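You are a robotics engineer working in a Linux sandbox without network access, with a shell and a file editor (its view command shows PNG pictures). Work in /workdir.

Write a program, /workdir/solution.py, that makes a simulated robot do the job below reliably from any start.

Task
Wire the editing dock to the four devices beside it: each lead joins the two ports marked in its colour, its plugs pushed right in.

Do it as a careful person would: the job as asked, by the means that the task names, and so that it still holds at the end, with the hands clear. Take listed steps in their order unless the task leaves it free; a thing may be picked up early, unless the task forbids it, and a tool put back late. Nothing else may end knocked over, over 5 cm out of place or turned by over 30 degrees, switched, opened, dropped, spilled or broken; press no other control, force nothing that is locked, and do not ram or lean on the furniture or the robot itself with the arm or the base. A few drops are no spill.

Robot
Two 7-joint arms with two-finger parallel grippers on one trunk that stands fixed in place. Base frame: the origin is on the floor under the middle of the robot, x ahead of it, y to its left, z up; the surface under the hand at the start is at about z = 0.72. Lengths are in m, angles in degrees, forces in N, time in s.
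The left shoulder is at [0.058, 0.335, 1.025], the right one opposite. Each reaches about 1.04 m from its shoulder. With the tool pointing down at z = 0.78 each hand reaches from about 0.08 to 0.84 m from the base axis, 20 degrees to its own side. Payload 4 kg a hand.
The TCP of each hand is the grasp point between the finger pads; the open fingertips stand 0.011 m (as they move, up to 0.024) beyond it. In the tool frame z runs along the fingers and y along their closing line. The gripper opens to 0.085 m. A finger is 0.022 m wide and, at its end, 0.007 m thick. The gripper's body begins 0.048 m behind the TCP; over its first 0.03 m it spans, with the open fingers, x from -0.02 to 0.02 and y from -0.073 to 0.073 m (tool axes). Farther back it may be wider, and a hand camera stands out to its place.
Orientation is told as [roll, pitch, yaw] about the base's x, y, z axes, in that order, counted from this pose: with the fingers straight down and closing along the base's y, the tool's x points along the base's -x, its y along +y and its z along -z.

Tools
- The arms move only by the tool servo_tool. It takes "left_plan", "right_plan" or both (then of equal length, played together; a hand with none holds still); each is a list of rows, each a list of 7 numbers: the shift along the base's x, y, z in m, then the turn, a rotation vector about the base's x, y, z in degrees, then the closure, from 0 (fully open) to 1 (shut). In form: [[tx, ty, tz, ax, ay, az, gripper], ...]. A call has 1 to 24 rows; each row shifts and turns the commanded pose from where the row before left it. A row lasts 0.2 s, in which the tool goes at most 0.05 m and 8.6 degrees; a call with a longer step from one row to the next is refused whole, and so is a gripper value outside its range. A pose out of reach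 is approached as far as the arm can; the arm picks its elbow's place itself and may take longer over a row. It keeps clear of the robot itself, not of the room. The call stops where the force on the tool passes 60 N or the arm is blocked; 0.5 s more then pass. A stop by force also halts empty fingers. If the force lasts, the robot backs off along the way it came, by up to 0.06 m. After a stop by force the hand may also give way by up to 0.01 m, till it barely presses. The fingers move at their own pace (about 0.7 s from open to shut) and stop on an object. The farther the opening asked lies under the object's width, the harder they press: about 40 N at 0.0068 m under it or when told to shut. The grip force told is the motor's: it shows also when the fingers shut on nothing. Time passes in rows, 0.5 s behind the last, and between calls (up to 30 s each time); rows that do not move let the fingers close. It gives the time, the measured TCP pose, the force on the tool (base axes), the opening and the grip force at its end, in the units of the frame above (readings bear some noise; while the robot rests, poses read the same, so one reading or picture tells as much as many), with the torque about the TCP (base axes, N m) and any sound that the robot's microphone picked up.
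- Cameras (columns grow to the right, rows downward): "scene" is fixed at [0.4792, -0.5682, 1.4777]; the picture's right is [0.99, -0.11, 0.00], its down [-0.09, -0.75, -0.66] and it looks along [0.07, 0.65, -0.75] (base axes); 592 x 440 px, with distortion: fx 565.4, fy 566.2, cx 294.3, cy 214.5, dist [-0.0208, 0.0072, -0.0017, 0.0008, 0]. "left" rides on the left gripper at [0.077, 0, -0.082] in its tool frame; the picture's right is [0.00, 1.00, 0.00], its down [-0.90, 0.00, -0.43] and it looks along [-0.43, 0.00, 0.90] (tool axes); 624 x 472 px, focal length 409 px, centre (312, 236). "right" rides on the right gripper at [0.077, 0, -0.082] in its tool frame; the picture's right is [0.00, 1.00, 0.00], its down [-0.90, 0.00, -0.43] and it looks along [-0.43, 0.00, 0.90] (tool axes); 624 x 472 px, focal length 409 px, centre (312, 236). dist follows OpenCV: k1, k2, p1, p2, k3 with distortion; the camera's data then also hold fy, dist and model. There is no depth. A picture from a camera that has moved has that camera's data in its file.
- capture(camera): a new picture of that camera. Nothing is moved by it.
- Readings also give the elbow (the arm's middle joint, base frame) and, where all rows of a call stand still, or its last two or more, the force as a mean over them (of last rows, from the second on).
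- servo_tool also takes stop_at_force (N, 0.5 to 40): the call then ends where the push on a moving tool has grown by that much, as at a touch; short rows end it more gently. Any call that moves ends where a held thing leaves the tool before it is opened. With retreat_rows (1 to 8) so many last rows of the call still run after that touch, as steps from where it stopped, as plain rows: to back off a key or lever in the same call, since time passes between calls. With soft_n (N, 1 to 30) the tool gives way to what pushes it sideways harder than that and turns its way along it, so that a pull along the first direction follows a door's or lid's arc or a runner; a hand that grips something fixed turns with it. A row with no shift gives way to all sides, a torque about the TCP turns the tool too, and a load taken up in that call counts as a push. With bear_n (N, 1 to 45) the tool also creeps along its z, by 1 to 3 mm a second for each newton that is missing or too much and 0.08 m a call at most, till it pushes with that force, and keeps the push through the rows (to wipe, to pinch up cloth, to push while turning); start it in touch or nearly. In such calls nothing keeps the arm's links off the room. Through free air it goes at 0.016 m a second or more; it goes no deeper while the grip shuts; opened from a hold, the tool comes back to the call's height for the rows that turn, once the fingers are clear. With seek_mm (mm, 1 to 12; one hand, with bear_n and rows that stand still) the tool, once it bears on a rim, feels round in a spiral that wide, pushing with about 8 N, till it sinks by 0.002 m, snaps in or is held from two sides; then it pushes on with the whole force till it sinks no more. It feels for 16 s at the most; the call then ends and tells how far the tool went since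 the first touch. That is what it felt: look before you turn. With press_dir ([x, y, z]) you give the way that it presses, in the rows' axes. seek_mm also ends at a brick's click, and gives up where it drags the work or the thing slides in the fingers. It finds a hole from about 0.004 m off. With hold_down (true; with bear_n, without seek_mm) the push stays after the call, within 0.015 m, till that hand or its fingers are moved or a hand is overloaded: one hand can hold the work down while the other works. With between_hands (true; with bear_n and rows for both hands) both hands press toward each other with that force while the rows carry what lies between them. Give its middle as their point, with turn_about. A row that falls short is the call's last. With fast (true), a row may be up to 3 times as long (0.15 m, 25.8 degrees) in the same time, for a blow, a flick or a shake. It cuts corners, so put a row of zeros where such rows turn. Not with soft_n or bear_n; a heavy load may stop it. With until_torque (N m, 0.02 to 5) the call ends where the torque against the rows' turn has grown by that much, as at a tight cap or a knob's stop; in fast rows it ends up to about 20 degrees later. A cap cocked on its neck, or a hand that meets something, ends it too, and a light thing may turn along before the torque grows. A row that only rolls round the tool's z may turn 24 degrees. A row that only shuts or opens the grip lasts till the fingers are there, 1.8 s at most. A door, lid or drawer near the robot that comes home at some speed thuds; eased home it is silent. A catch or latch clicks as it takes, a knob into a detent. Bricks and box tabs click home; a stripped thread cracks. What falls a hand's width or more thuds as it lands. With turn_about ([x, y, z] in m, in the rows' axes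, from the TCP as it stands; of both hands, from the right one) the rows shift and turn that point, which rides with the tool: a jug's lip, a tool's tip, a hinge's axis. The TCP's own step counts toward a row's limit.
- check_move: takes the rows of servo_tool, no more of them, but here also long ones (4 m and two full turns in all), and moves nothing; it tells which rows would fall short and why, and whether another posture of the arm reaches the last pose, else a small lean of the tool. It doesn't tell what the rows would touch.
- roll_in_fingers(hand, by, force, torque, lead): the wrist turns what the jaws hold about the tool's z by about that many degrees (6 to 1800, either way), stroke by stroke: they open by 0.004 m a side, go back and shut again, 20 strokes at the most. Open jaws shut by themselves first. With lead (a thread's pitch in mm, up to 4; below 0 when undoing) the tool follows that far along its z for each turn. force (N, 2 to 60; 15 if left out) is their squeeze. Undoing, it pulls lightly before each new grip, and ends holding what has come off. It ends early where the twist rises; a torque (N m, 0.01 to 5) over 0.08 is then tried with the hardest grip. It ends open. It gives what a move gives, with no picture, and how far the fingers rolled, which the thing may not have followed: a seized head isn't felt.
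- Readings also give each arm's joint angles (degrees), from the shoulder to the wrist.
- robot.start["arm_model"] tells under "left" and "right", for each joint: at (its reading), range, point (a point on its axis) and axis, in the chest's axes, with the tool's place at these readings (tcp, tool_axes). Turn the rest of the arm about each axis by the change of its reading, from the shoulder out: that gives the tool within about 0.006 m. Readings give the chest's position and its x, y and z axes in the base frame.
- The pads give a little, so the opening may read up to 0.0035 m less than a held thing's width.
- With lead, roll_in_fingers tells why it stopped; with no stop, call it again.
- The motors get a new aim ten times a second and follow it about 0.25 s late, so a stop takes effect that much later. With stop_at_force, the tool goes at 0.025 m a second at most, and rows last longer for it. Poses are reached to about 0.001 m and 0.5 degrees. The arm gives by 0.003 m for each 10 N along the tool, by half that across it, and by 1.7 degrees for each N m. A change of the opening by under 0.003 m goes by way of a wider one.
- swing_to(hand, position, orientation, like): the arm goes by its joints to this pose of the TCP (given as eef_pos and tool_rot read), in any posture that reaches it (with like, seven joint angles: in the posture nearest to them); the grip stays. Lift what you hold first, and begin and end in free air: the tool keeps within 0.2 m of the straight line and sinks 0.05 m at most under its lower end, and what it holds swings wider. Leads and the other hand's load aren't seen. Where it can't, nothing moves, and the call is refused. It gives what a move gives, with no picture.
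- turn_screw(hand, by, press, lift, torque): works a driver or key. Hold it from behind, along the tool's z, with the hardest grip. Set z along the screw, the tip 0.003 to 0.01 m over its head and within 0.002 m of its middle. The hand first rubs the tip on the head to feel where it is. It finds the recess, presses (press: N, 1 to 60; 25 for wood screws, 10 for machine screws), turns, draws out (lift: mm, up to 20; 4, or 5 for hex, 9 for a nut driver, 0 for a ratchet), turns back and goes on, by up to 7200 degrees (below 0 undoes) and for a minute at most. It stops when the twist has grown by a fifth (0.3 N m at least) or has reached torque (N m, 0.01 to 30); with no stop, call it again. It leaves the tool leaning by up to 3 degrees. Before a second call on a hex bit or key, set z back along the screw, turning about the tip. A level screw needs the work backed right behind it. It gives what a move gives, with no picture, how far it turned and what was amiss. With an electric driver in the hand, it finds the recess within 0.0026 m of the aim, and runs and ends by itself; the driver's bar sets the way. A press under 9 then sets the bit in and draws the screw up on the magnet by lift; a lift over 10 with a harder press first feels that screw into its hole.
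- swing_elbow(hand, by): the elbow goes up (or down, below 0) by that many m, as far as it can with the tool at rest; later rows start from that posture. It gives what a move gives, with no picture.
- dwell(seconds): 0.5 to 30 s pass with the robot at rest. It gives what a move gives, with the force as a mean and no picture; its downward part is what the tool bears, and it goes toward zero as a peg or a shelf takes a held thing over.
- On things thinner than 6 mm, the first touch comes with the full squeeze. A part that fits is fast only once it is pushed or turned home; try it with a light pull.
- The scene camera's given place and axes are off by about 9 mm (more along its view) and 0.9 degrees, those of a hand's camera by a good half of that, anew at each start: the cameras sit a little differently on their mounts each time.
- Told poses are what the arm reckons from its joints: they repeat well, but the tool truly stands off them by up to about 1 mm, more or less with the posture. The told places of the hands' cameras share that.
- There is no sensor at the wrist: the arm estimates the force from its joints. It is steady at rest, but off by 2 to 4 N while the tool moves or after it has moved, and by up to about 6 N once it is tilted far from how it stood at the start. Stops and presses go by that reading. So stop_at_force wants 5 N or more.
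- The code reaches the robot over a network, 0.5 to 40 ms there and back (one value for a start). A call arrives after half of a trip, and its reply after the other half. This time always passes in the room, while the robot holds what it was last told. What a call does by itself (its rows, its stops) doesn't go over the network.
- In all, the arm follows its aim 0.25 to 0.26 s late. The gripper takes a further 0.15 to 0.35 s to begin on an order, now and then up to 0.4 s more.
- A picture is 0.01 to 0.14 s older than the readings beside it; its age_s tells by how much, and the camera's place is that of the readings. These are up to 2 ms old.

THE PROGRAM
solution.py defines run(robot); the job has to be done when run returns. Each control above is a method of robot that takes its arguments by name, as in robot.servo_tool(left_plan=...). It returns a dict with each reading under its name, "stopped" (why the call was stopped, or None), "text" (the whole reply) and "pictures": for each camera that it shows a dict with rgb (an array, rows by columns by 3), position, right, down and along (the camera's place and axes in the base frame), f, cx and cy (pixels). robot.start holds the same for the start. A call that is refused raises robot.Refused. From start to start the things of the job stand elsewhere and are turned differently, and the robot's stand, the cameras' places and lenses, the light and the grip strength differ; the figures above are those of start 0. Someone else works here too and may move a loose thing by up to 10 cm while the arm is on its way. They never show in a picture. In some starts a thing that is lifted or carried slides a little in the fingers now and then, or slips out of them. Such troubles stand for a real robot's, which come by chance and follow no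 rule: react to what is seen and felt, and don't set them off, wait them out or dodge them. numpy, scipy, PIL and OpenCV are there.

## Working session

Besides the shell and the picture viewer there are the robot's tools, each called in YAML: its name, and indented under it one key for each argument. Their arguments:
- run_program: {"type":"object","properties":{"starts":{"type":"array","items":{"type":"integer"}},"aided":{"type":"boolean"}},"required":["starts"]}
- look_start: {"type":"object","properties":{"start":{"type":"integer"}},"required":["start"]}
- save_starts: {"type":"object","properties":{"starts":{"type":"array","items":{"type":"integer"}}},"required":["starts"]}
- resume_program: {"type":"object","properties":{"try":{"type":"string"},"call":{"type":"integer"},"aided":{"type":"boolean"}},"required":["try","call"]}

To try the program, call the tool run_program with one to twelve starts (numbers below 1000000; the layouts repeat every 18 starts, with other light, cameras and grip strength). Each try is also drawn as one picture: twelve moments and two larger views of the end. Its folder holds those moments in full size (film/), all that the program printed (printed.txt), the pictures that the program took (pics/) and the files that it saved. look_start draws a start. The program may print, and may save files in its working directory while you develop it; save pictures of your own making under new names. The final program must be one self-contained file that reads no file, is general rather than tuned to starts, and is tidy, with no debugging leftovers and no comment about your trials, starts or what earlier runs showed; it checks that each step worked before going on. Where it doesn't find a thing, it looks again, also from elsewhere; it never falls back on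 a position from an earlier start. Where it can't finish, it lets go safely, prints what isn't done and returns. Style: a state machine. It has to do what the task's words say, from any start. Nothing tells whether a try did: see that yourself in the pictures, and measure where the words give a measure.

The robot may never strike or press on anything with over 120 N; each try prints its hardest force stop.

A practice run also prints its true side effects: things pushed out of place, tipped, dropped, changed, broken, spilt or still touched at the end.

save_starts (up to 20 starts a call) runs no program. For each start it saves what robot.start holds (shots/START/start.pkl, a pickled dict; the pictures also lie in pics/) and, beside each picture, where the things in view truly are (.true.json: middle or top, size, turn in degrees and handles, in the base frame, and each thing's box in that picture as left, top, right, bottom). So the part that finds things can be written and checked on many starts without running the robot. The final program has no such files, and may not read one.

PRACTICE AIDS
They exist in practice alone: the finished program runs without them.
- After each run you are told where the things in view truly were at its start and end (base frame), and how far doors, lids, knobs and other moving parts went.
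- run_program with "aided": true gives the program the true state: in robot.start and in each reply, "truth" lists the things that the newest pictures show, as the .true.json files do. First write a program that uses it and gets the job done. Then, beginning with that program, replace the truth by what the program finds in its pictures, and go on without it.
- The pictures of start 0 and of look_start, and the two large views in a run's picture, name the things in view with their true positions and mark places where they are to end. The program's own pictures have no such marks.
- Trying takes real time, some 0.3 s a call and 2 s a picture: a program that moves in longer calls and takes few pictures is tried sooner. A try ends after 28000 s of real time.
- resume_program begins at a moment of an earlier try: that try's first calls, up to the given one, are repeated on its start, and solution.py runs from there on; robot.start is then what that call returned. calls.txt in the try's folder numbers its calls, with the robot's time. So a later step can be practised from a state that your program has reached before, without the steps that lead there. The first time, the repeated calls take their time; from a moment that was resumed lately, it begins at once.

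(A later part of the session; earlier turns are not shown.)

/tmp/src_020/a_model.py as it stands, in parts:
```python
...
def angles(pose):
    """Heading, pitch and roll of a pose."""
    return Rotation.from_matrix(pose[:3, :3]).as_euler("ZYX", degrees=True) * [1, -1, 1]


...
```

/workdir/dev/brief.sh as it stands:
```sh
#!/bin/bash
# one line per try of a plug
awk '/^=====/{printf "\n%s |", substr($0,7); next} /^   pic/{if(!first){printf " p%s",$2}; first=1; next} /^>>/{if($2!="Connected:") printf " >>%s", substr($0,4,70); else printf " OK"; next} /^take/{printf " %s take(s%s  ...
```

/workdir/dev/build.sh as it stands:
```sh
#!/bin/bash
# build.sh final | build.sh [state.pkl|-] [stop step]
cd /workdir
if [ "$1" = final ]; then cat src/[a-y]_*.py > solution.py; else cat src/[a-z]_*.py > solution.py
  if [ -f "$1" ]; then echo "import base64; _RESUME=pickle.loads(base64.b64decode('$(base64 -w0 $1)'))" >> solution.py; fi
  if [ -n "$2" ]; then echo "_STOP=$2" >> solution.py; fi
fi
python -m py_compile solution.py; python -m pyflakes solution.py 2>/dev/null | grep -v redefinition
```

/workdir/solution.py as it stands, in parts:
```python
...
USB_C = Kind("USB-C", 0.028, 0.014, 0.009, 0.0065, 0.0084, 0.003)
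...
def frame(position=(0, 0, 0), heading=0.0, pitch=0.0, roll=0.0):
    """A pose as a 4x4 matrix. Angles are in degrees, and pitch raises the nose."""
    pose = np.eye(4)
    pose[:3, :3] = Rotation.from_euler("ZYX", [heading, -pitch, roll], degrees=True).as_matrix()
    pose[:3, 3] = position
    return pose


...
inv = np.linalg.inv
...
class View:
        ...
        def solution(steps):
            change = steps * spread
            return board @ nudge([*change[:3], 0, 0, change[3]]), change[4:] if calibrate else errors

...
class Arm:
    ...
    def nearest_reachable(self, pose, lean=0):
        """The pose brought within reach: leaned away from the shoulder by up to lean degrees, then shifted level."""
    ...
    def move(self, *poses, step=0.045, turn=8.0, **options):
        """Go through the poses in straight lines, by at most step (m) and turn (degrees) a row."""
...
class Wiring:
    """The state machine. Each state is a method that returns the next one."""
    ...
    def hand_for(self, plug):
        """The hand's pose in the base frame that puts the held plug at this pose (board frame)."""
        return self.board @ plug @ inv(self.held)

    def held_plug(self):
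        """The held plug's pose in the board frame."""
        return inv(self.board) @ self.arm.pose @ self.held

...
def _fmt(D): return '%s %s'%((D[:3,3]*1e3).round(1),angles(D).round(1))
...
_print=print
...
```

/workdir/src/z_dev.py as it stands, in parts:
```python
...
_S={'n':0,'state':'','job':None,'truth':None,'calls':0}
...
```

View /workdir/view/a.png

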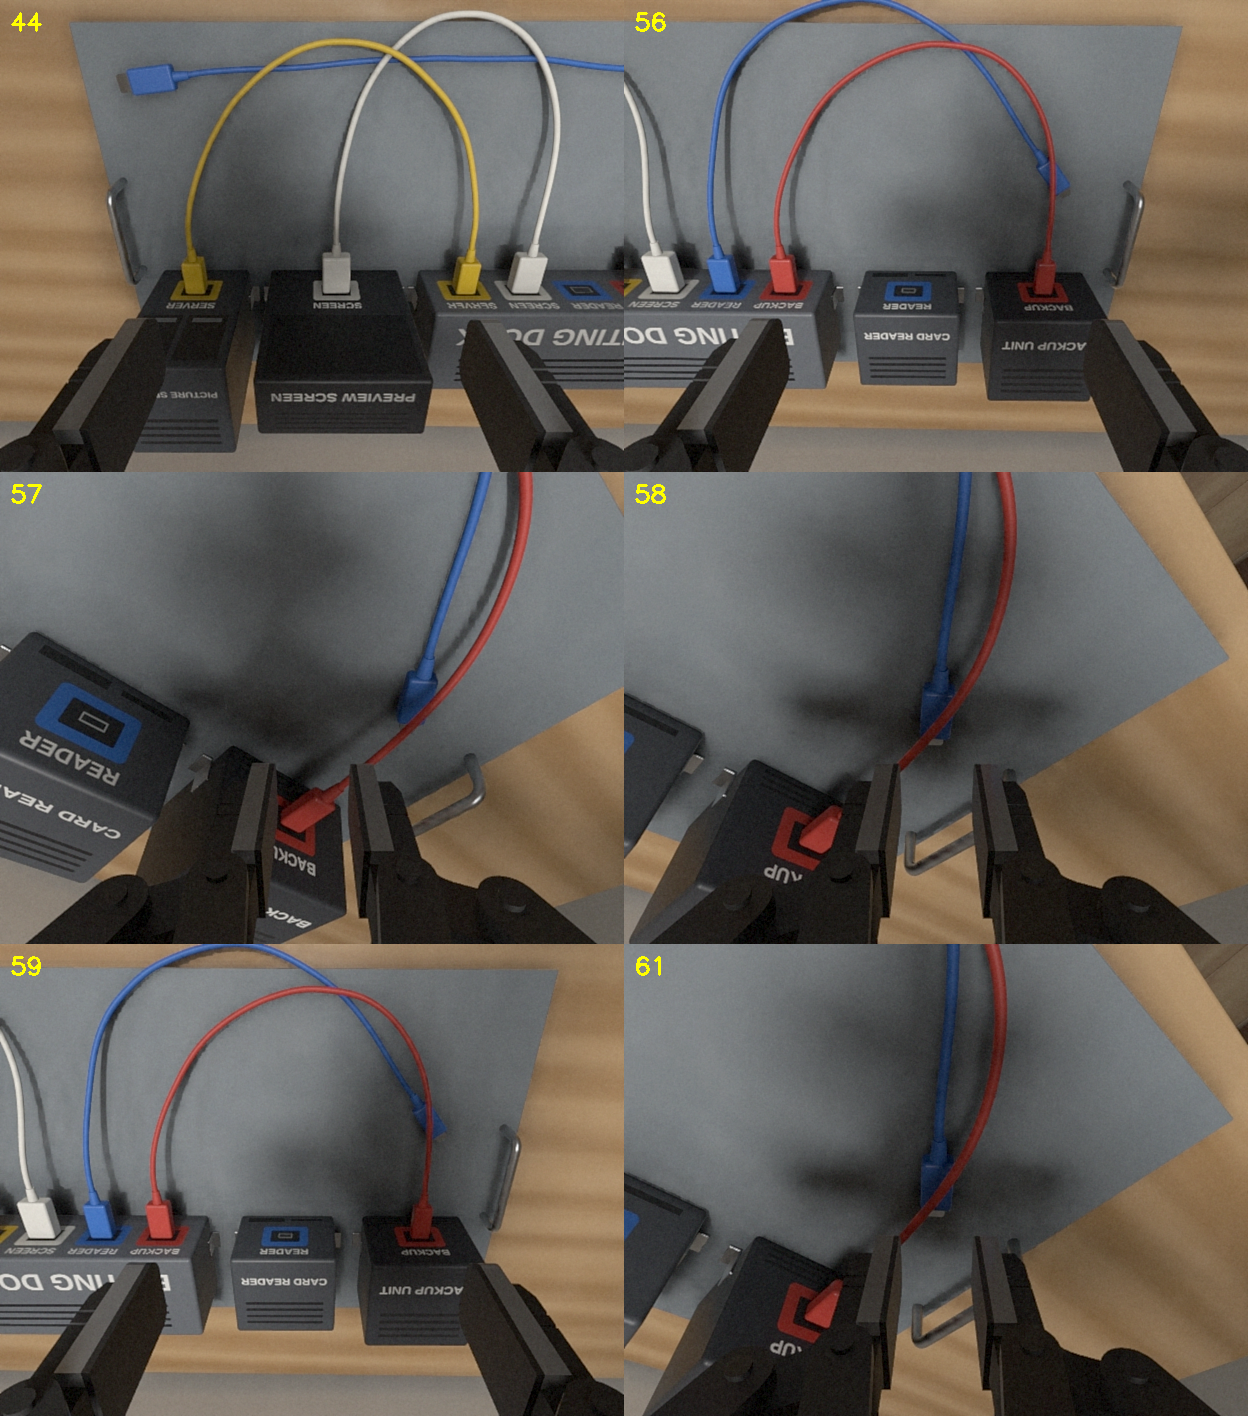

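```bash
cd /workdir; cat dev/ed.py dev/use.py dev/odd.sh; for d in runs/022_* runs/024_*; do echo "$d $(awk '/===== dock \(blue\) try 1/,/^aim/' $d/log.txt | grep -E '^carry|USB-A 2' | sed -e 's/moved.*//' -e 's/.*seen/seen/' -e 's/ w .*//' | tr '\n' ' ') $(grep -m1 ' abs ' $d/log.txt | sed -e 's/.*abs//' -e 's/mount.*//')"; done
```

```text
def edit(p,*pairs):
    s=open(p).read()
    for a,b in pairs:
        if isinstance(a,tuple):
            i=s.index(a[0]); j=s.index(a[1],i); s=s[:i]+b+s[j:]
        else:
            assert s.count(a)==1,(p,a,s.count(a)); s=s.replace(a,b)
    open(p,'w').write(s)
import glob,pickle,json,time,sys,os
for _f in sorted(glob.glob('/workdir/src/[a-y]_*.py')): exec(compile(open(_f).read(),_f,'exec'))
np.set_printoptions(precision=4,suppress=True,linewidth=170)
class _R: pass
def arm_of(d,side):
    st=pickle.load(open(sorted(glob.glob(d+'/state*.pkl'))[0],'rb'))['start']; r=_R(); r.start=st; return Arm(r,side)
def as_errors(m):
    m=np.asarray(m)
    return m if m.ndim==1 else np.r_[m[:3,3],Rotation.from_matrix(m[:3,:3]).as_rotvec(),np.zeros(5)]
def loadv(f,errors=None):
    r=pickle.load(open(f,'rb')); c=list(r['pictures'])[0]; arm=arm_of(os.path.dirname(f),c); arm.reading=r['read']
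    e=np.zeros(11) if errors is None else as_errors(r['extra']['mount']) if isinstance(errors,str) else as_errors(errors)
    v=View(r['pictures'][c],r['read'][c+'_grip_width'],arm.twists(),e); v.cam=c; v.read=r['read']; v.truth=r.get('truth'); v.tag=r.get('tag'); v.extra=r.get('extra'); v.file=f
    arm.errors=e; arm.bias=r['extra']['bias']; v.hand=arm.pose
    return v
def loadp(d,n,opening=0.085,errors=np.zeros(11)):
    f=glob.glob('%s/pics/%03d_*.png'%(d,n))[0]; p=json.load(open(f[:-3]+'json')); p['rgb']=cv2.imread(f)[...,::-1].copy()
    return View(p,opening,np.zeros((5,6)),errors)
def disp(v,g=0.7): return np.ascontiguousarray(np.clip((v.rgb[...,::-1]/255.)**g*255,0,255).astype('uint8'))
def sheet(ims,cols,name='view/a.png'):
    ims=list(ims)
    while len(ims)%cols: ims.append(ims[0]*0)
    cv2.imwrite('/workdir/'+name,np.vstack([np.hstack(ims[i:i+cols]) for i in range(0,len(ims),cols)]))
KINDS={17:USB_A,14:USB_C,21:HDMI,15:RJ45}
def true_plugs(truth):
    out=[]
    for t in truth or []:
        if 'plug' in t['name']:
            k=KINDS[round(t['size'][0]*1000)]
            out.append((t['name'].split()[0],k,frame(t['centre'],t['yaw']+90)@frame((t['size'][2]/2-k.tip,0,0)),t['tilt']))
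    return out
def draw_plug(im,v,P,k,col=(0,255,0),s=1,o=(0,0)):
    pts=np.concatenate(plug_outline(v,P,k))[:,0]
    for q in (v.project(apply(P,pts))+0.5-o)*s-0.5: cv2.circle(im,tuple(np.round(q*16).astype(int)),12,col,-1,cv2.LINE_AA,4)
def crop_plug(v,P,k,r=70,s=2,extra=()):
    c=v.project(apply(P,[-k.length/2,0,0])).astype(int); o=np.clip(c-r,0,[624-2*r,472-2*r])
    im=cv2.resize(disp(v)[o[1]:o[1]+2*r,o[0]:o[0]+2*r],None,fx=s,fy=s,interpolation=cv2.INTER_CUBIC)
    for Q in extra: draw_plug(im,v,Q,k,(255,0,255),s,o)
    draw_plug(im,v,P,k,(0,255,0),s,o); return im
def rel(A,B):
    D=inv(A)@B; return '%s %s'%((D[:3,3]*1e3).round(1),angles(D).round(1))
#!/bin/bash
# only the tries that were not plain
for d in "$@"; do echo "## $d"; bash dev/brief.sh $d 260 | grep -v -E "try 1 \| p[0-9]+ (left|right) take\([^)]*\)( OK)?( inspect >>All four.*)?$" | grep -v -E "^( p1)?$"; done
runs/022_start3003 seen 1.00 at [-153.5 -314.2    5.4] [-85.9  -0.8  -0.2]  carry right t=378 c=268   [727.4  48.  732.3] [-5.1 -0.   0. ] 
runs/022_start3010 seen 0.99 at [-153.8 -314.9    4.7] [-88.4  -0.8  -0.1]  carry right t=368 c=263   [727.1  52.1 732.7] [-2.7 -0.   0. ] 
runs/022_start3012 seen 1.00 at [-151.9 -315.2    5.5] [-83.2  -2.    0.2]  carry right t=387 c=273   [711.3 -30.7 732.4] [ 2.4 -0.   0. ] 
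runs/022_start3013 seen 0.99 at [-153.2 -314.9    5.2] [-86.1  -1.5   0.5]  carry right t=367 c=270   [725.9  24.8 733.3] [-2.3 -0.   0. ] 
runs/022_start3014 seen 1.00 at [-153.9 -314.     5.4] [-84.2  -1.8   0.6]  carry right t=365 c=273   [713.6 -45.  731.7] [ 1.3 -0.   0. ] 
runs/022_start3015 seen 1.00 at [-154.  -315.3    5.4] [-88.3  -1.1  -0.3]  carry right t=382 c=274   [723.5 -29.3 731.8] [-0.8 -0.   0. ] 
runs/022_start3016 seen 1.00 at [-153.5 -315.     5.8] [-87.   -1.3  -0.7]  carry right t=371 c=265   [716.8  29.5 732.5] [ 1.7 -0.   0. ] 
runs/022_start3017 seen 1.00 at [-152.6 -314.8    5.4] [-84.4  -2.3   0. ]  carry right t=376 c=274   [705.6 -46.6 733. ] [-0.1 -0.   0. ] 
runs/022_start4001 seen 1.00 at [-152.5 -316.2    3.7] [-87.5  -0.8  -0.2]  carry left t=344 c=242   [507.7 489.8 730.3] [45.2 -0.   0. ] 
runs/022_start4015 seen 1.00 at [-153.9 -314.5    5.1] [-88.5  -2.   -0.1]  carry left t=358 c=261   [488.6 507.4 730.4] [45.9 -0.   0. ] 
runs/022_start4033 seen 1.00 at [-154.6 -315.8    5.3] [-88.2  -1.2   0.2]  carry left t=337 c=251   [489.6 507.6 730.2] [45.8 -0.   0. ] 
runs/022_start4046 seen 1.00 at [-152.8 -316.     4.3] [-88.2  -0.4  -0.3]  carry right t=368 c=269   [718.4 -70.  731.8] [-1.6 -0.   0. ] 
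runs/024_start5005 seen 1.00 at [-153.6 -314.6    5.3] [-83.1  -1.1  -0.4]  carry left t=325 c=245   [488.2 506.  729.9] [45.7 -0.   0. ] 
runs/024_start5017 seen 1.00 at [-153.6 -315.     5.4] [-88.3  -1.7   0.2]  carry right t=381 c=275   [719.7  54.2 733.1] [-3. -0.  0.] 
```

```bash
cd /workdir; cat > dev/exp_blue.py <<'E'

# ---- experiment: where does the free blue plug go
def _blue(job,tag):
    out=job.robot._r.capture(camera='scene')
    for t in out.get('truth') or []:
        if t['name']=='blue plug' and t['size'][0]<0.015:
            T=frame(t['centre'],t['yaw']+90)@frame((t['size'][2]/2-USB_C.tip,0,0))
            _print(tag,'free',_fmt(inv(job.board)@T),'held',_fmt(job.held_plug()) if job.held is not None else '')
    _ims.append(out['pictures']['scene']['rgb'][...,::-1].copy())
_ims=[]
def _carry(self):
    arm=self.arm
    arm.move(arm.nearest_reachable(frame((0, 0, 0.035)) @ arm.pose, 10), step=0.015)
    _blue(self,'lift')
    for pose in _WAY(self.held_plug(),self.port)+[frame((-0.085,self.port.y,0.048)),frame((-0.015,self.port.y,0.033))]:
        arm.move(arm.nearest_reachable(self.hand_for(pose), 20), step=0.022, turn=6)
        _blue(self,'way')
    ims=[cv2.resize(i,(444,330),interpolation=cv2.INTER_AREA) for i in _ims]
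    while len(ims)%3: ims.append(ims[0]*0)
    cv2.imwrite('/workdir/view/exp.png' if False else 'exp.png',np.vstack([np.hstack(ims[i:i+3]) for i in range(0,len(ims),3)]))
    return None
Wiring.carry=_carry
E
cat > dev/expb.sh <<'E'
#!/bin/bash
# expb.sh rundir call "way expression"
cd /workdir; bash dev/build.sh $1/state_$2.pkl; cat dev/exp_blue.py >> solution.py
echo "def _WAY(plug,port):
    x,y=plug[:2,3]; side=-1
    return $3" >> solution.py
E
bash dev/expb.sh runs/024_start5017 275 "way_to_port(plug,port,{DOCK_WHITE,DOCK_YELLOW})"
```

```text
(no output)
```

resume_program:
  try: "024_start5017"
  call: 275
  aided: true

```text
start 5017: the program ran to its end; ended at 391 s after 12 calls; force stops 0; side effects: blue lead a is still touched; picture: runs/025_start5017/film.png
truly, at the start (base frame, m): red lead middle [0.639, 0.089, 0.733]; red plug middle [0.627, -0.131, 0.736], turned 177.0 degrees; red plug middle [0.652, 0.307, 0.735], turned -3.0 degrees; blue lead middle [0.568, 0.093, 0.733]; blue plug middle [0.555, -0.127, 0.736], turned 177.0 degrees; blue plug middle [0.58, 0.311, 0.735], turned -3.0 degrees; white lead middle [0.672, 0.026, 0.734]; white plug middle [0.684, 0.244, 0.736], turned -3.0 degrees; white plug middle [0.66, -0.192, 0.736], turned 177.0 degrees; yellow lead middle [0.6, 0.03, 0.734]; yellow plug middle [0.612, 0.252, 0.737], turned -3.0 degrees; yellow plug middle [0.588, -0.192, 0.737], turned 177.0 degrees; dock board middle [0.68, 0.056, 0.788], turned -93.0 degrees
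truly, at the end (base frame, m): red lead middle [0.608, 0.239, 0.748]; red plug middle [0.708, 0.125, 0.763], turned -93.0 degrees; red plug middle [0.719, 0.329, 0.762], turned -93.0 degrees; blue lead middle [0.568, 0.178, 0.738]; blue plug middle [0.689, 0.079, 0.763], turned -93.0 degrees; blue plug middle [0.648, 0.325, 0.735], turned -54.0 degrees; white lead middle [0.587, -0.028, 0.746]; white plug middle [0.702, 0.031, 0.763], turned -94.0 degrees; white plug middle [0.693, -0.118, 0.763], turned -92.0 degrees; yellow lead middle [0.589, -0.114, 0.747]; yellow plug middle [0.703, -0.016, 0.763], turned -93.0 degrees; yellow plug middle [0.691, -0.228, 0.763], turned -93.0 degrees; dock board middle [0.68, 0.056, 0.788], turned -93.0 degrees
lift free [-150.1  149.6    3. ] [90.2 -0.   0. ] held [-153.6 -315.1   41.2] [-88.4  -1.7   0.1]
way free [-147.   171.6    3. ] [85.2 -0.   0. ] held [-190.1 -285.4   49.8] [-85.2   0.   -0.1]
way free [-131.8  241.3    3. ] [107.2  -0.    0. ] held [-260.3 -145.4   48.6] [-69.7  -0.    0.3]
way free [-90.4 276.1   3. ] [72.2 -0.   0. ] held [-230.6   -6.6   65.4] [-25.2   0.1  -0.1]
way free [-75.6 277.    3. ] [46.2 -0.   0. ] held [-83.9  23.3  46.9] [ 0.  -0.2  0. ]
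way free [-74.4 276.6   3. ] [39.2 -0.   0. ] held [-15.7  23.7  32.8] [ 0.  -0.3  0. ]
```

```bash
cd /workdir; ls runs/025_start5017
```

```text
calls.txt
exp.png
film
film.png
log.txt
pics
printed.txt
solution.py
```

View /workdir/runs/025_start5017/exp.png

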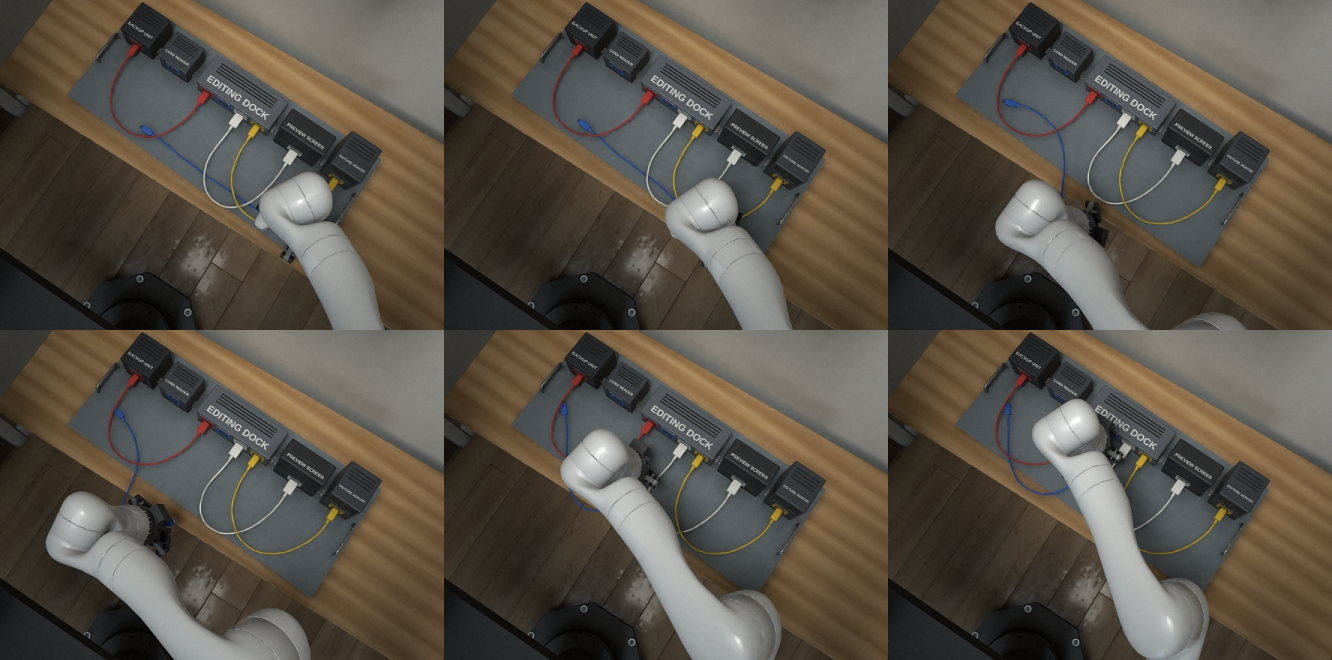

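```bash
cd /workdir; bash dev/expb.sh runs/024_start5017 275 "[frame((-0.19,y+0.03,0.05),-85),frame((-0.28,y+0.12,0.06),-72),frame((-0.26,-0.08,0.16),-40),frame((-0.15,0.0,0.13),-5)]"
```

```text
(no output)
```

resume_program:
  try: "024_start5017"
  call: 275
  aided: true

```text
start 5017: the program ran to its end; ended at 391 s after 14 calls; force stops 0; side effects: blue lead a is still touched; picture: runs/026_start5017/film.png
truly, at the start (base frame, m): red lead middle [0.639, 0.089, 0.733]; red plug middle [0.627, -0.131, 0.736], turned 177.0 degrees; red plug middle [0.652, 0.307, 0.735], turned -3.0 degrees; blue lead middle [0.568, 0.093, 0.733]; blue plug middle [0.555, -0.127, 0.736], turned 177.0 degrees; blue plug middle [0.58, 0.311, 0.735], turned -3.0 degrees; white lead middle [0.672, 0.026, 0.734]; white plug middle [0.684, 0.244, 0.736], turned -3.0 degrees; white plug middle [0.66, -0.192, 0.736], turned 177.0 degrees; yellow lead middle [0.6, 0.03, 0.734]; yellow plug middle [0.612, 0.252, 0.737], turned -3.0 degrees; yellow plug middle [0.588, -0.192, 0.737], turned 177.0 degrees; dock board middle [0.68, 0.056, 0.788], turned -93.0 degrees
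truly, at the end (base frame, m): red lead middle [0.608, 0.24, 0.747]; red plug middle [0.708, 0.125, 0.763], turned -93.0 degrees; red plug middle [0.719, 0.329, 0.762], turned -93.0 degrees; blue lead middle [0.552, 0.133, 0.736]; blue plug middle [0.69, 0.079, 0.763], turned -93.0 degrees; blue plug middle [0.621, 0.258, 0.735], turned -52.0 degrees; white lead middle [0.586, -0.031, 0.746]; white plug middle [0.702, 0.031, 0.763], turned -94.0 degrees; white plug middle [0.693, -0.118, 0.763], turned -92.0 degrees; yellow lead middle [0.589, -0.113, 0.747]; yellow plug middle [0.703, -0.016, 0.763], turned -93.0 degrees; yellow plug middle [0.691, -0.228, 0.763], turned -93.0 degrees; dock board middle [0.68, 0.056, 0.788], turned -93.0 degrees
lift free [-150.1  149.6    3. ] [90.2 -0.   0. ] held [-153.6 -315.1   41.2] [-88.4  -1.7   0.1]
way free [-147.   171.6    3. ] [85.2 -0.   0. ] held [-190.  -284.6   49.9] [-84.9   0.2   0. ]
way free [-136.6  200.4    3. ] [96.2 -0.   0. ] held [-280.7 -195.6   60.1] [-72.   -0.4  -0.1]
way free [-104.4  212.6    3. ] [53.2 -0.   0. ] held [-259.1  -79.3  158.7] [-39.9   0.1  -0.1]
way free [-130.   193.9    6. ] [-129.8   -0.     0. ] held [-150.1   -0.5  129.7] [-5.   0.   0.3]
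way free [-109.5  218.2    6. ] [52.2 -0.   0. ] held [-85.4  23.3  48.3] [-0.1 -0.3 -0.1]
way free [-97.9 208.6   3. ] [41.2 -0.   0. ] held [-15.4  23.8  32.4] [-0.1  0.1  0.1]
```

View /workdir/runs/026_start5017/exp.png

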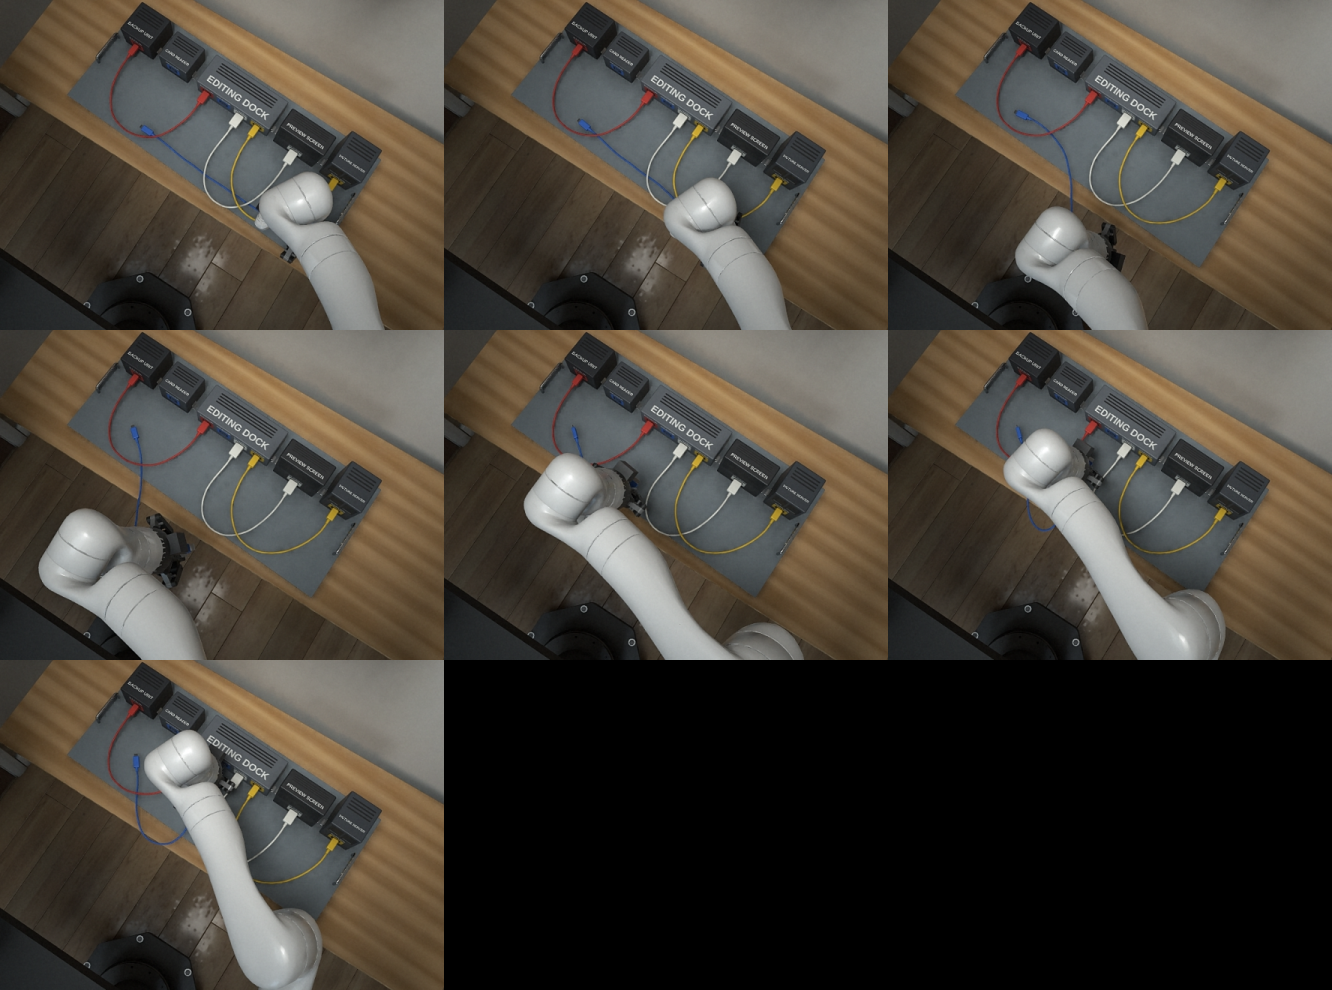

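```bash
cd /workdir; sed -i "s/_print(tag,'free',_fmt(inv(job.board)@T),/_print(tag,'free',_fmt(inv(job.board)@T),'z %.1f'%(t['centre'][2]*1e3-731),{k:v for k,v in t.items() if k not in('name','centre','size','box','yaw')},/" dev/exp_blue.py; bash dev/expb.sh runs/024_start5017 275 "[frame((-0.19,y+0.03,0.05),-85),frame((-0.28,y+0.12,0.06),-72),frame((-0.27,-0.07,0.12),-40),frame((-0.17,0.0,0.075),-8)]"
```

```text
(no output)
```

resume_program:
  try: "024_start5017"
  call: 275
  aided: true

```text
start 5017: the program ran to its end; ended at 391 s after 14 calls; force stops 0; side effects: blue lead a is still touched; picture: runs/027_start5017/film.png
truly, at the start (base frame, m): red lead middle [0.639, 0.089, 0.733]; red plug middle [0.627, -0.131, 0.736], turned 177.0 degrees; red plug middle [0.652, 0.307, 0.735], turned -3.0 degrees; blue lead middle [0.568, 0.093, 0.733]; blue plug middle [0.555, -0.127, 0.736], turned 177.0 degrees; blue plug middle [0.58, 0.311, 0.735], turned -3.0 degrees; white lead middle [0.672, 0.026, 0.734]; white plug middle [0.684, 0.244, 0.736], turned -3.0 degrees; white plug middle [0.66, -0.192, 0.736], turned 177.0 degrees; yellow lead middle [0.6, 0.03, 0.734]; yellow plug middle [0.612, 0.252, 0.737], turned -3.0 degrees; yellow plug middle [0.588, -0.192, 0.737], turned 177.0 degrees; dock board middle [0.68, 0.056, 0.788], turned -93.0 degrees
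truly, at the end (base frame, m): red lead middle [0.608, 0.239, 0.747]; red plug middle [0.708, 0.125, 0.763], turned -93.0 degrees; red plug middle [0.719, 0.329, 0.762], turned -93.0 degrees; blue lead middle [0.558, 0.134, 0.737]; blue plug middle [0.69, 0.079, 0.763], turned -93.0 degrees; blue plug middle [0.626, 0.268, 0.735], turned -40.0 degrees; white lead middle [0.586, -0.031, 0.746]; white plug middle [0.702, 0.031, 0.763], turned -94.0 degrees; white plug middle [0.693, -0.118, 0.763], turned -92.0 degrees; yellow lead middle [0.589, -0.113, 0.747]; yellow plug middle [0.703, -0.016, 0.763], turned -93.0 degrees; yellow plug middle [0.691, -0.228, 0.763], turned -93.0 degrees; dock board middle [0.68, 0.056, 0.788], turned -93.0 degrees
lift free [-150.1  149.6    3. ] [90.2 -0.   0. ] z 4.0 {'tilt': 90, 'foot_top_z': [0.731, 0.74]} held [-153.9 -315.3   41.3] [-88.4  -1.7   0.1]
way free [-146.   171.7    3. ] [85.2 -0.   0. ] z 4.0 {'tilt': 90, 'foot_top_z': [0.731, 0.74]} held [-189.2 -285.4   50.2] [-84.9   0.2   0. ]
way free [-136.6  200.4    3. ] [96.2 -0.   0. ] z 4.0 {'tilt': 90, 'foot_top_z': [0.731, 0.74]} held [-280.5 -195.9   58.8] [-71.9  -0.1   0.3]
way free [-95.9 221.1   3. ] [53.2 -0.   0. ] z 4.0 {'tilt': 90, 'foot_top_z': [0.731, 0.74]} held [-270.1  -68.6  119.6] [-39.9  -0.   -0.1]
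way free [-95.9 221.1   3. ] [53.2 -0.   0. ] z 4.0 {'tilt': 90, 'foot_top_z': [0.731, 0.74]} held [-169.8   -0.8   74.7] [-8.3 -0.3 -0.2]
way free [-95.9 221.1   3. ] [53.2 -0.   0. ] z 4.0 {'tilt': 90, 'foot_top_z': [0.731, 0.74]} held [-86.1  23.9  47.6] [-0.1 -0.1  0. ]
way free [-95.9 221.1   3. ] [53.2 -0.   0. ] z 4.0 {'tilt': 90, 'foot_top_z': [0.731, 0.74]} held [-14.9  23.7  33. ] [0.4 0.1 0.3]
```

```bash
cd /workdir; sed -i "s/,{k:v for k,v in t.items() if k not in('name','centre','size','box','yaw')},/,/" dev/exp_blue.py; bash dev/expb.sh runs/024_start5005 245 "[frame((-0.19,y+0.03,0.05),-85),frame((-0.28,y+0.12,0.06),-72),frame((-0.27,-0.07,0.12),-40),frame((-0.17,0.0,0.075),-8)]"
```

```text
(no output)
```

resume_program:
  try: "024_start5005"
  call: 245
  aided: true

```text
start 5005: the program ran to its end; ended at 335 s after 14 calls; force stops 0; side effects: blue lead a is still touched; picture: runs/028_start5005/film.png
truly, at the start (base frame, m): red lead middle [0.409, 0.47, 0.733]; red plug middle [0.567, 0.316, 0.736], turned -134.0 degrees; red plug middle [0.253, 0.622, 0.735], turned 46.0 degrees; blue lead middle [0.359, 0.418, 0.733]; blue plug middle [0.517, 0.265, 0.736], turned -134.0 degrees; blue plug middle [0.202, 0.57, 0.735], turned 46.0 degrees; white lead middle [0.478, 0.453, 0.734]; white plug middle [0.321, 0.605, 0.736], turned 46.0 degrees; white plug middle [0.635, 0.301, 0.736], turned -134.0 degrees; yellow lead middle [0.428, 0.402, 0.734]; yellow plug middle [0.268, 0.557, 0.737], turned 46.0 degrees; yellow plug middle [0.588, 0.247, 0.737], turned -134.0 degrees; dock board middle [0.461, 0.478, 0.788], turned -44.0 degrees
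truly, at the end (base frame, m): red lead middle [0.274, 0.545, 0.746]; red plug middle [0.427, 0.545, 0.762], turned -44.0 degrees; blue lead middle [0.321, 0.438, 0.737]; blue plug middle [0.45, 0.502, 0.764], turned -44.0 degrees; white lead middle [0.464, 0.352, 0.745]; white plug middle [0.494, 0.479, 0.762], turned -44.0 degrees; white plug middle [0.601, 0.375, 0.763], turned -44.0 degrees; yellow lead middle [0.529, 0.299, 0.747]; yellow plug middle [0.531, 0.449, 0.763], turned -44.0 degrees; yellow plug middle [0.683, 0.301, 0.763], turned -44.0 degrees; dock board middle [0.461, 0.479, 0.788], turned -44.0 degrees
way free [-129.6  208.2    5.4] [89.2 -0.   0. ] z 4.0 held [-280.4 -194.8   60.8] [-72.2   0.4   0.2]
way free [-101.6  222.3    5.4] [61.2 -0.   0. ] z 4.0 held [-269.7  -70.3  117.6] [-39.7  -3.4   2. ]
way free [-125.3  203.8    8.4] [-149.8   -0.     0. ] z 7.0 held [-170.     0.4   73.5] [-7.8 -3.4  2.7]
```

```bash
cd /workdir; cat > dev/exp_blue.py <<'E'

# ---- experiment: where does the free blue plug go
def _blue(job,tag,truth=None):
    if truth is None:
        out=job.robot._r.capture(camera='scene'); truth=out.get('truth')
        _ims.append(out['pictures']['scene']['rgb'][...,::-1].copy())
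    s=''
    for t in truth or []:
        if t['name']=='blue plug' and t['size'][0]<0.015:
            T=inv(job.board)@frame(t['centre'],t['yaw']+90)
            s='mid %s %.0f z %.0f'%((T[:2,3]*1e3).round(),angles(T)[0],t['centre'][2]*1e3-731)
    _print(tag,s,'| held',_fmt(job.held_plug()) if job.held is not None else '')
_ims=[]
def _carry(self):
    arm=self.arm
    arm.move(arm.nearest_reachable(frame((0, 0, 0.035)) @ arm.pose, 10), step=0.015)
    for pose in _WAY(self.held_plug(),self.port):
        arm.move(arm.nearest_reachable(self.hand_for(pose), 20), step=0.022, turn=6)
        _blue(self,'way')
    return self.aim
def _approach(self):
    _blue(self,'end',_S['truth']); _ims.append(self.overview.rgb[...,::-1].astype('uint8'))
    ims=[cv2.resize(i,(444,330),interpolation=cv2.INTER_AREA) for i in _ims]
    while len(ims)%3: ims.append(ims[0]*0)
    cv2.imwrite('exp.png',np.vstack([np.hstack(ims[i:i+3]) for i in range(0,len(ims),3)]))
    return None
Wiring.carry=_carry; Wiring.approach=_approach
E
bash dev/expb.sh runs/024_start5005 245 "[frame((-0.19,y+0.03,0.045),-85),frame((-0.28,y+0.12,0.045),-62),frame((-0.28,-0.11,0.045),-25),frame((-0.21,-0.01,0.05),-5)]"
```

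```text
(no output)
```

resume_program:
  try: "024_start5005"
  call: 245
  aided: true

```text
start 5005: the program ran to its end; ended at 351 s after 24 calls; force stops 0; side effects: none; picture: runs/029_start5005/film.png
truly, at the start (base frame, m): red lead middle [0.409, 0.47, 0.733]; red plug middle [0.567, 0.316, 0.736], turned -134.0 degrees; red plug middle [0.253, 0.622, 0.735], turned 46.0 degrees; blue lead middle [0.359, 0.418, 0.733]; blue plug middle [0.517, 0.265, 0.736], turned -134.0 degrees; blue plug middle [0.202, 0.57, 0.735], turned 46.0 degrees; white lead middle [0.478, 0.453, 0.734]; white plug middle [0.321, 0.605, 0.736], turned 46.0 degrees; white plug middle [0.635, 0.301, 0.736], turned -134.0 degrees; yellow lead middle [0.428, 0.402, 0.734]; yellow plug middle [0.268, 0.557, 0.737], turned 46.0 degrees; yellow plug middle [0.588, 0.247, 0.737], turned -134.0 degrees; dock board middle [0.461, 0.478, 0.788], turned -44.0 degrees
truly, at the end (base frame, m): red lead middle [0.274, 0.546, 0.746]; red plug middle [0.427, 0.545, 0.762], turned -44.0 degrees; red plug middle [0.28, 0.687, 0.762], turned -44.0 degrees; blue lead middle [0.323, 0.434, 0.737]; blue plug middle [0.461, 0.512, 0.763], turned -44.0 degrees; blue plug middle [0.276, 0.554, 0.735], turned -14.0 degrees; white lead middle [0.464, 0.352, 0.745]; white plug middle [0.494, 0.479, 0.762], turned -44.0 degrees; white plug middle [0.601, 0.375, 0.763], turned -44.0 degrees; yellow lead middle [0.529, 0.299, 0.747]; yellow plug middle [0.531, 0.449, 0.763], turned -44.0 degrees; yellow plug middle [0.683, 0.301, 0.763], turned -44.0 degrees; dock board middle [0.461, 0.479, 0.788], turned -44.0 degrees
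way  | held [-189.7 -284.3   45. ] [-85.   -0.1  -0.1]
way mid [-128.  191.] 70 z 4 | held [-279.6 -195.1   45.3] [-62.1   0.    0.2]
way mid [-128.  191.] 70 z 4 | held [-280.6 -110.8   45.6] [-25.4   0.2  -0.1]
way mid [-114.  184.] 35 z 4 | held [-209.5  -10.2   48.4] [-4.5 -3.9  5.5]
end mid [-114.  186.] 30 z 4 | held
```

View /workdir/runs/029_start5005/exp.png

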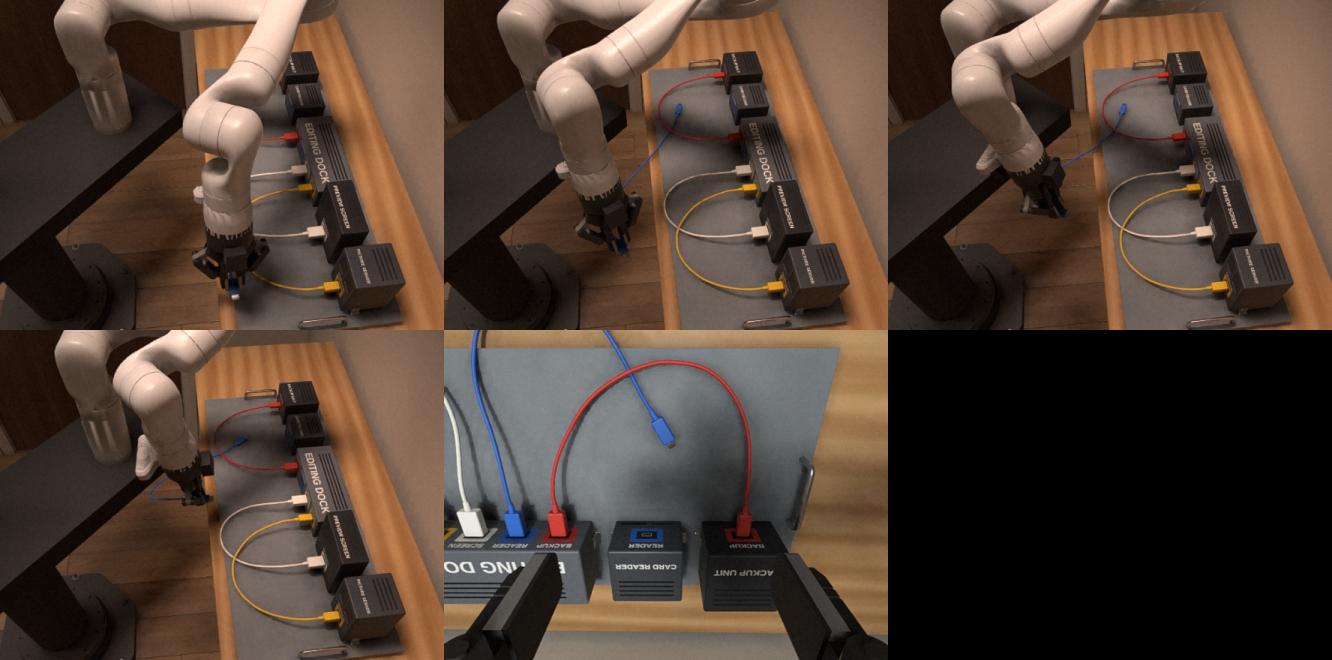

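```bash
cd /workdir; bash dev/expb.sh runs/024_start5005 245 "[frame((-0.19,y+0.03,0.045),-85),frame((-0.26,-0.18,0.045),-62),frame((-0.255,-0.085,0.045),-28),frame((-0.19,0.0,0.05),-8)]"
```

```text
(no output)
```

resume_program:
  try: "024_start5005"
  call: 245
  aided: true

```text
start 5005: the program ran to its end; ended at 350 s after 25 calls; force stops 0; side effects: none; picture: runs/030_start5005/film.png
truly, at the start (base frame, m): red lead middle [0.409, 0.47, 0.733]; red plug middle [0.567, 0.316, 0.736], turned -134.0 degrees; red plug middle [0.253, 0.622, 0.735], turned 46.0 degrees; blue lead middle [0.359, 0.418, 0.733]; blue plug middle [0.517, 0.265, 0.736], turned -134.0 degrees; blue plug middle [0.202, 0.57, 0.735], turned 46.0 degrees; white lead middle [0.478, 0.453, 0.734]; white plug middle [0.321, 0.605, 0.736], turned 46.0 degrees; white plug middle [0.635, 0.301, 0.736], turned -134.0 degrees; yellow lead middle [0.428, 0.402, 0.734]; yellow plug middle [0.268, 0.557, 0.737], turned 46.0 degrees; yellow plug middle [0.588, 0.247, 0.737], turned -134.0 degrees; dock board middle [0.461, 0.478, 0.788], turned -44.0 degrees
truly, at the end (base frame, m): red lead middle [0.274, 0.545, 0.747]; red plug middle [0.427, 0.545, 0.762], turned -44.0 degrees; red plug middle [0.28, 0.687, 0.762], turned -44.0 degrees; blue lead middle [0.318, 0.448, 0.738]; blue plug middle [0.461, 0.512, 0.762], turned -44.0 degrees; blue plug middle [0.26, 0.582, 0.735], turned -5.0 degrees; white lead middle [0.464, 0.352, 0.745]; white plug middle [0.494, 0.479, 0.762], turned -44.0 degrees; white plug middle [0.601, 0.375, 0.763], turned -44.0 degrees; yellow lead middle [0.529, 0.299, 0.747]; yellow plug middle [0.531, 0.449, 0.763],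 turned -44.0 degrees; yellow plug middle [0.683, 0.301, 0.763], turned -44.0 degrees; dock board middle [0.461, 0.479, 0.788], turned -44.0 degrees
way  | held [-189.3 -284.6   43.9] [-84.9  -0.1  -0.2]
way mid [-125.  212.] 83 z 4 | held [-261.  -179.9   45.2] [-62.1   0.    0.3]
way mid [-122.  215.] 75 z 4 | held [-255.5  -85.6   44.5] [-27.8  -2.7   2.5]
way mid [-105.  215.] 49 z 4 | held [-189.4    0.1   47.1] [-7.9 -5.6  6.1]
end mid [-105.  217.] 39 z 4 | held
```

```bash
cd /workdir; bash dev/expb.sh runs/024_start5017 275 "[frame((-0.19,y+0.03,0.045),-85),frame((-0.26,-0.18,0.045),-62),frame((-0.255,-0.085,0.045),-28),frame((-0.19,0.0,0.05),-8)]"
```

```text
(no output)
```

resume_program:
  try: "024_start5017"
  call: 275
  aided: true

```text
start 5017: the program ran to its end; ended at 416 s after 30 calls; force stops 0; side effects: none; picture: runs/031_start5017/film.png
truly, at the start (base frame, m): red lead middle [0.639, 0.089, 0.733]; red plug middle [0.627, -0.131, 0.736], turned 177.0 degrees; red plug middle [0.652, 0.307, 0.735], turned -3.0 degrees; blue lead middle [0.568, 0.093, 0.733]; blue plug middle [0.555, -0.127, 0.736], turned 177.0 degrees; blue plug middle [0.58, 0.311, 0.735], turned -3.0 degrees; white lead middle [0.672, 0.026, 0.734]; white plug middle [0.684, 0.244, 0.736], turned -3.0 degrees; white plug middle [0.66, -0.192, 0.736], turned 177.0 degrees; yellow lead middle [0.6, 0.03, 0.734]; yellow plug middle [0.612, 0.252, 0.737], turned -3.0 degrees; yellow plug middle [0.588, -0.192, 0.737], turned 177.0 degrees; dock board middle [0.68, 0.056, 0.788], turned -93.0 degrees
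truly, at the end (base frame, m): red lead middle [0.608, 0.24, 0.748]; red plug middle [0.708, 0.125, 0.763], turned -93.0 degrees; red plug middle [0.719, 0.329, 0.762], turned -93.0 degrees; blue lead middle [0.559, 0.148, 0.738]; blue plug middle [0.705, 0.078, 0.763], turned -93.0 degrees; blue plug middle [0.617, 0.278, 0.735], turned -59.0 degrees; white lead middle [0.586, -0.029, 0.746]; white plug middle [0.702, 0.031, 0.763], turned -94.0 degrees; white plug middle [0.693, -0.118, 0.763], turned -92.0 degrees; yellow lead middle [0.589, -0.114, 0.747]; yellow plug middle [0.703, -0.016, 0.763], turned -93.0 degrees; yellow plug middle [0.691, -0.228, 0.763], turned -93.0 degrees; dock board middle [0.68, 0.056, 0.788], turned -93.0 degrees
way mid [-147.  158.] 84 z 4 | held [-189.6 -285.5   44.6] [-85.1  -0.1   0.1]
way mid [-128.  207.] 91 z 4 | held [-260.  -179.4   44.6] [-61.6   0.    0. ]
way mid [-121.  215.] 67 z 4 | held [-254.5  -85.2   44.9] [-28.1  -0.2  -0. ]
way mid [-121.  215.] 67 z 4 | held [-190.6    0.3   49.6] [-7.9  0.3  0.1]
end mid [-114.  218.] 34 z 4 | held
```

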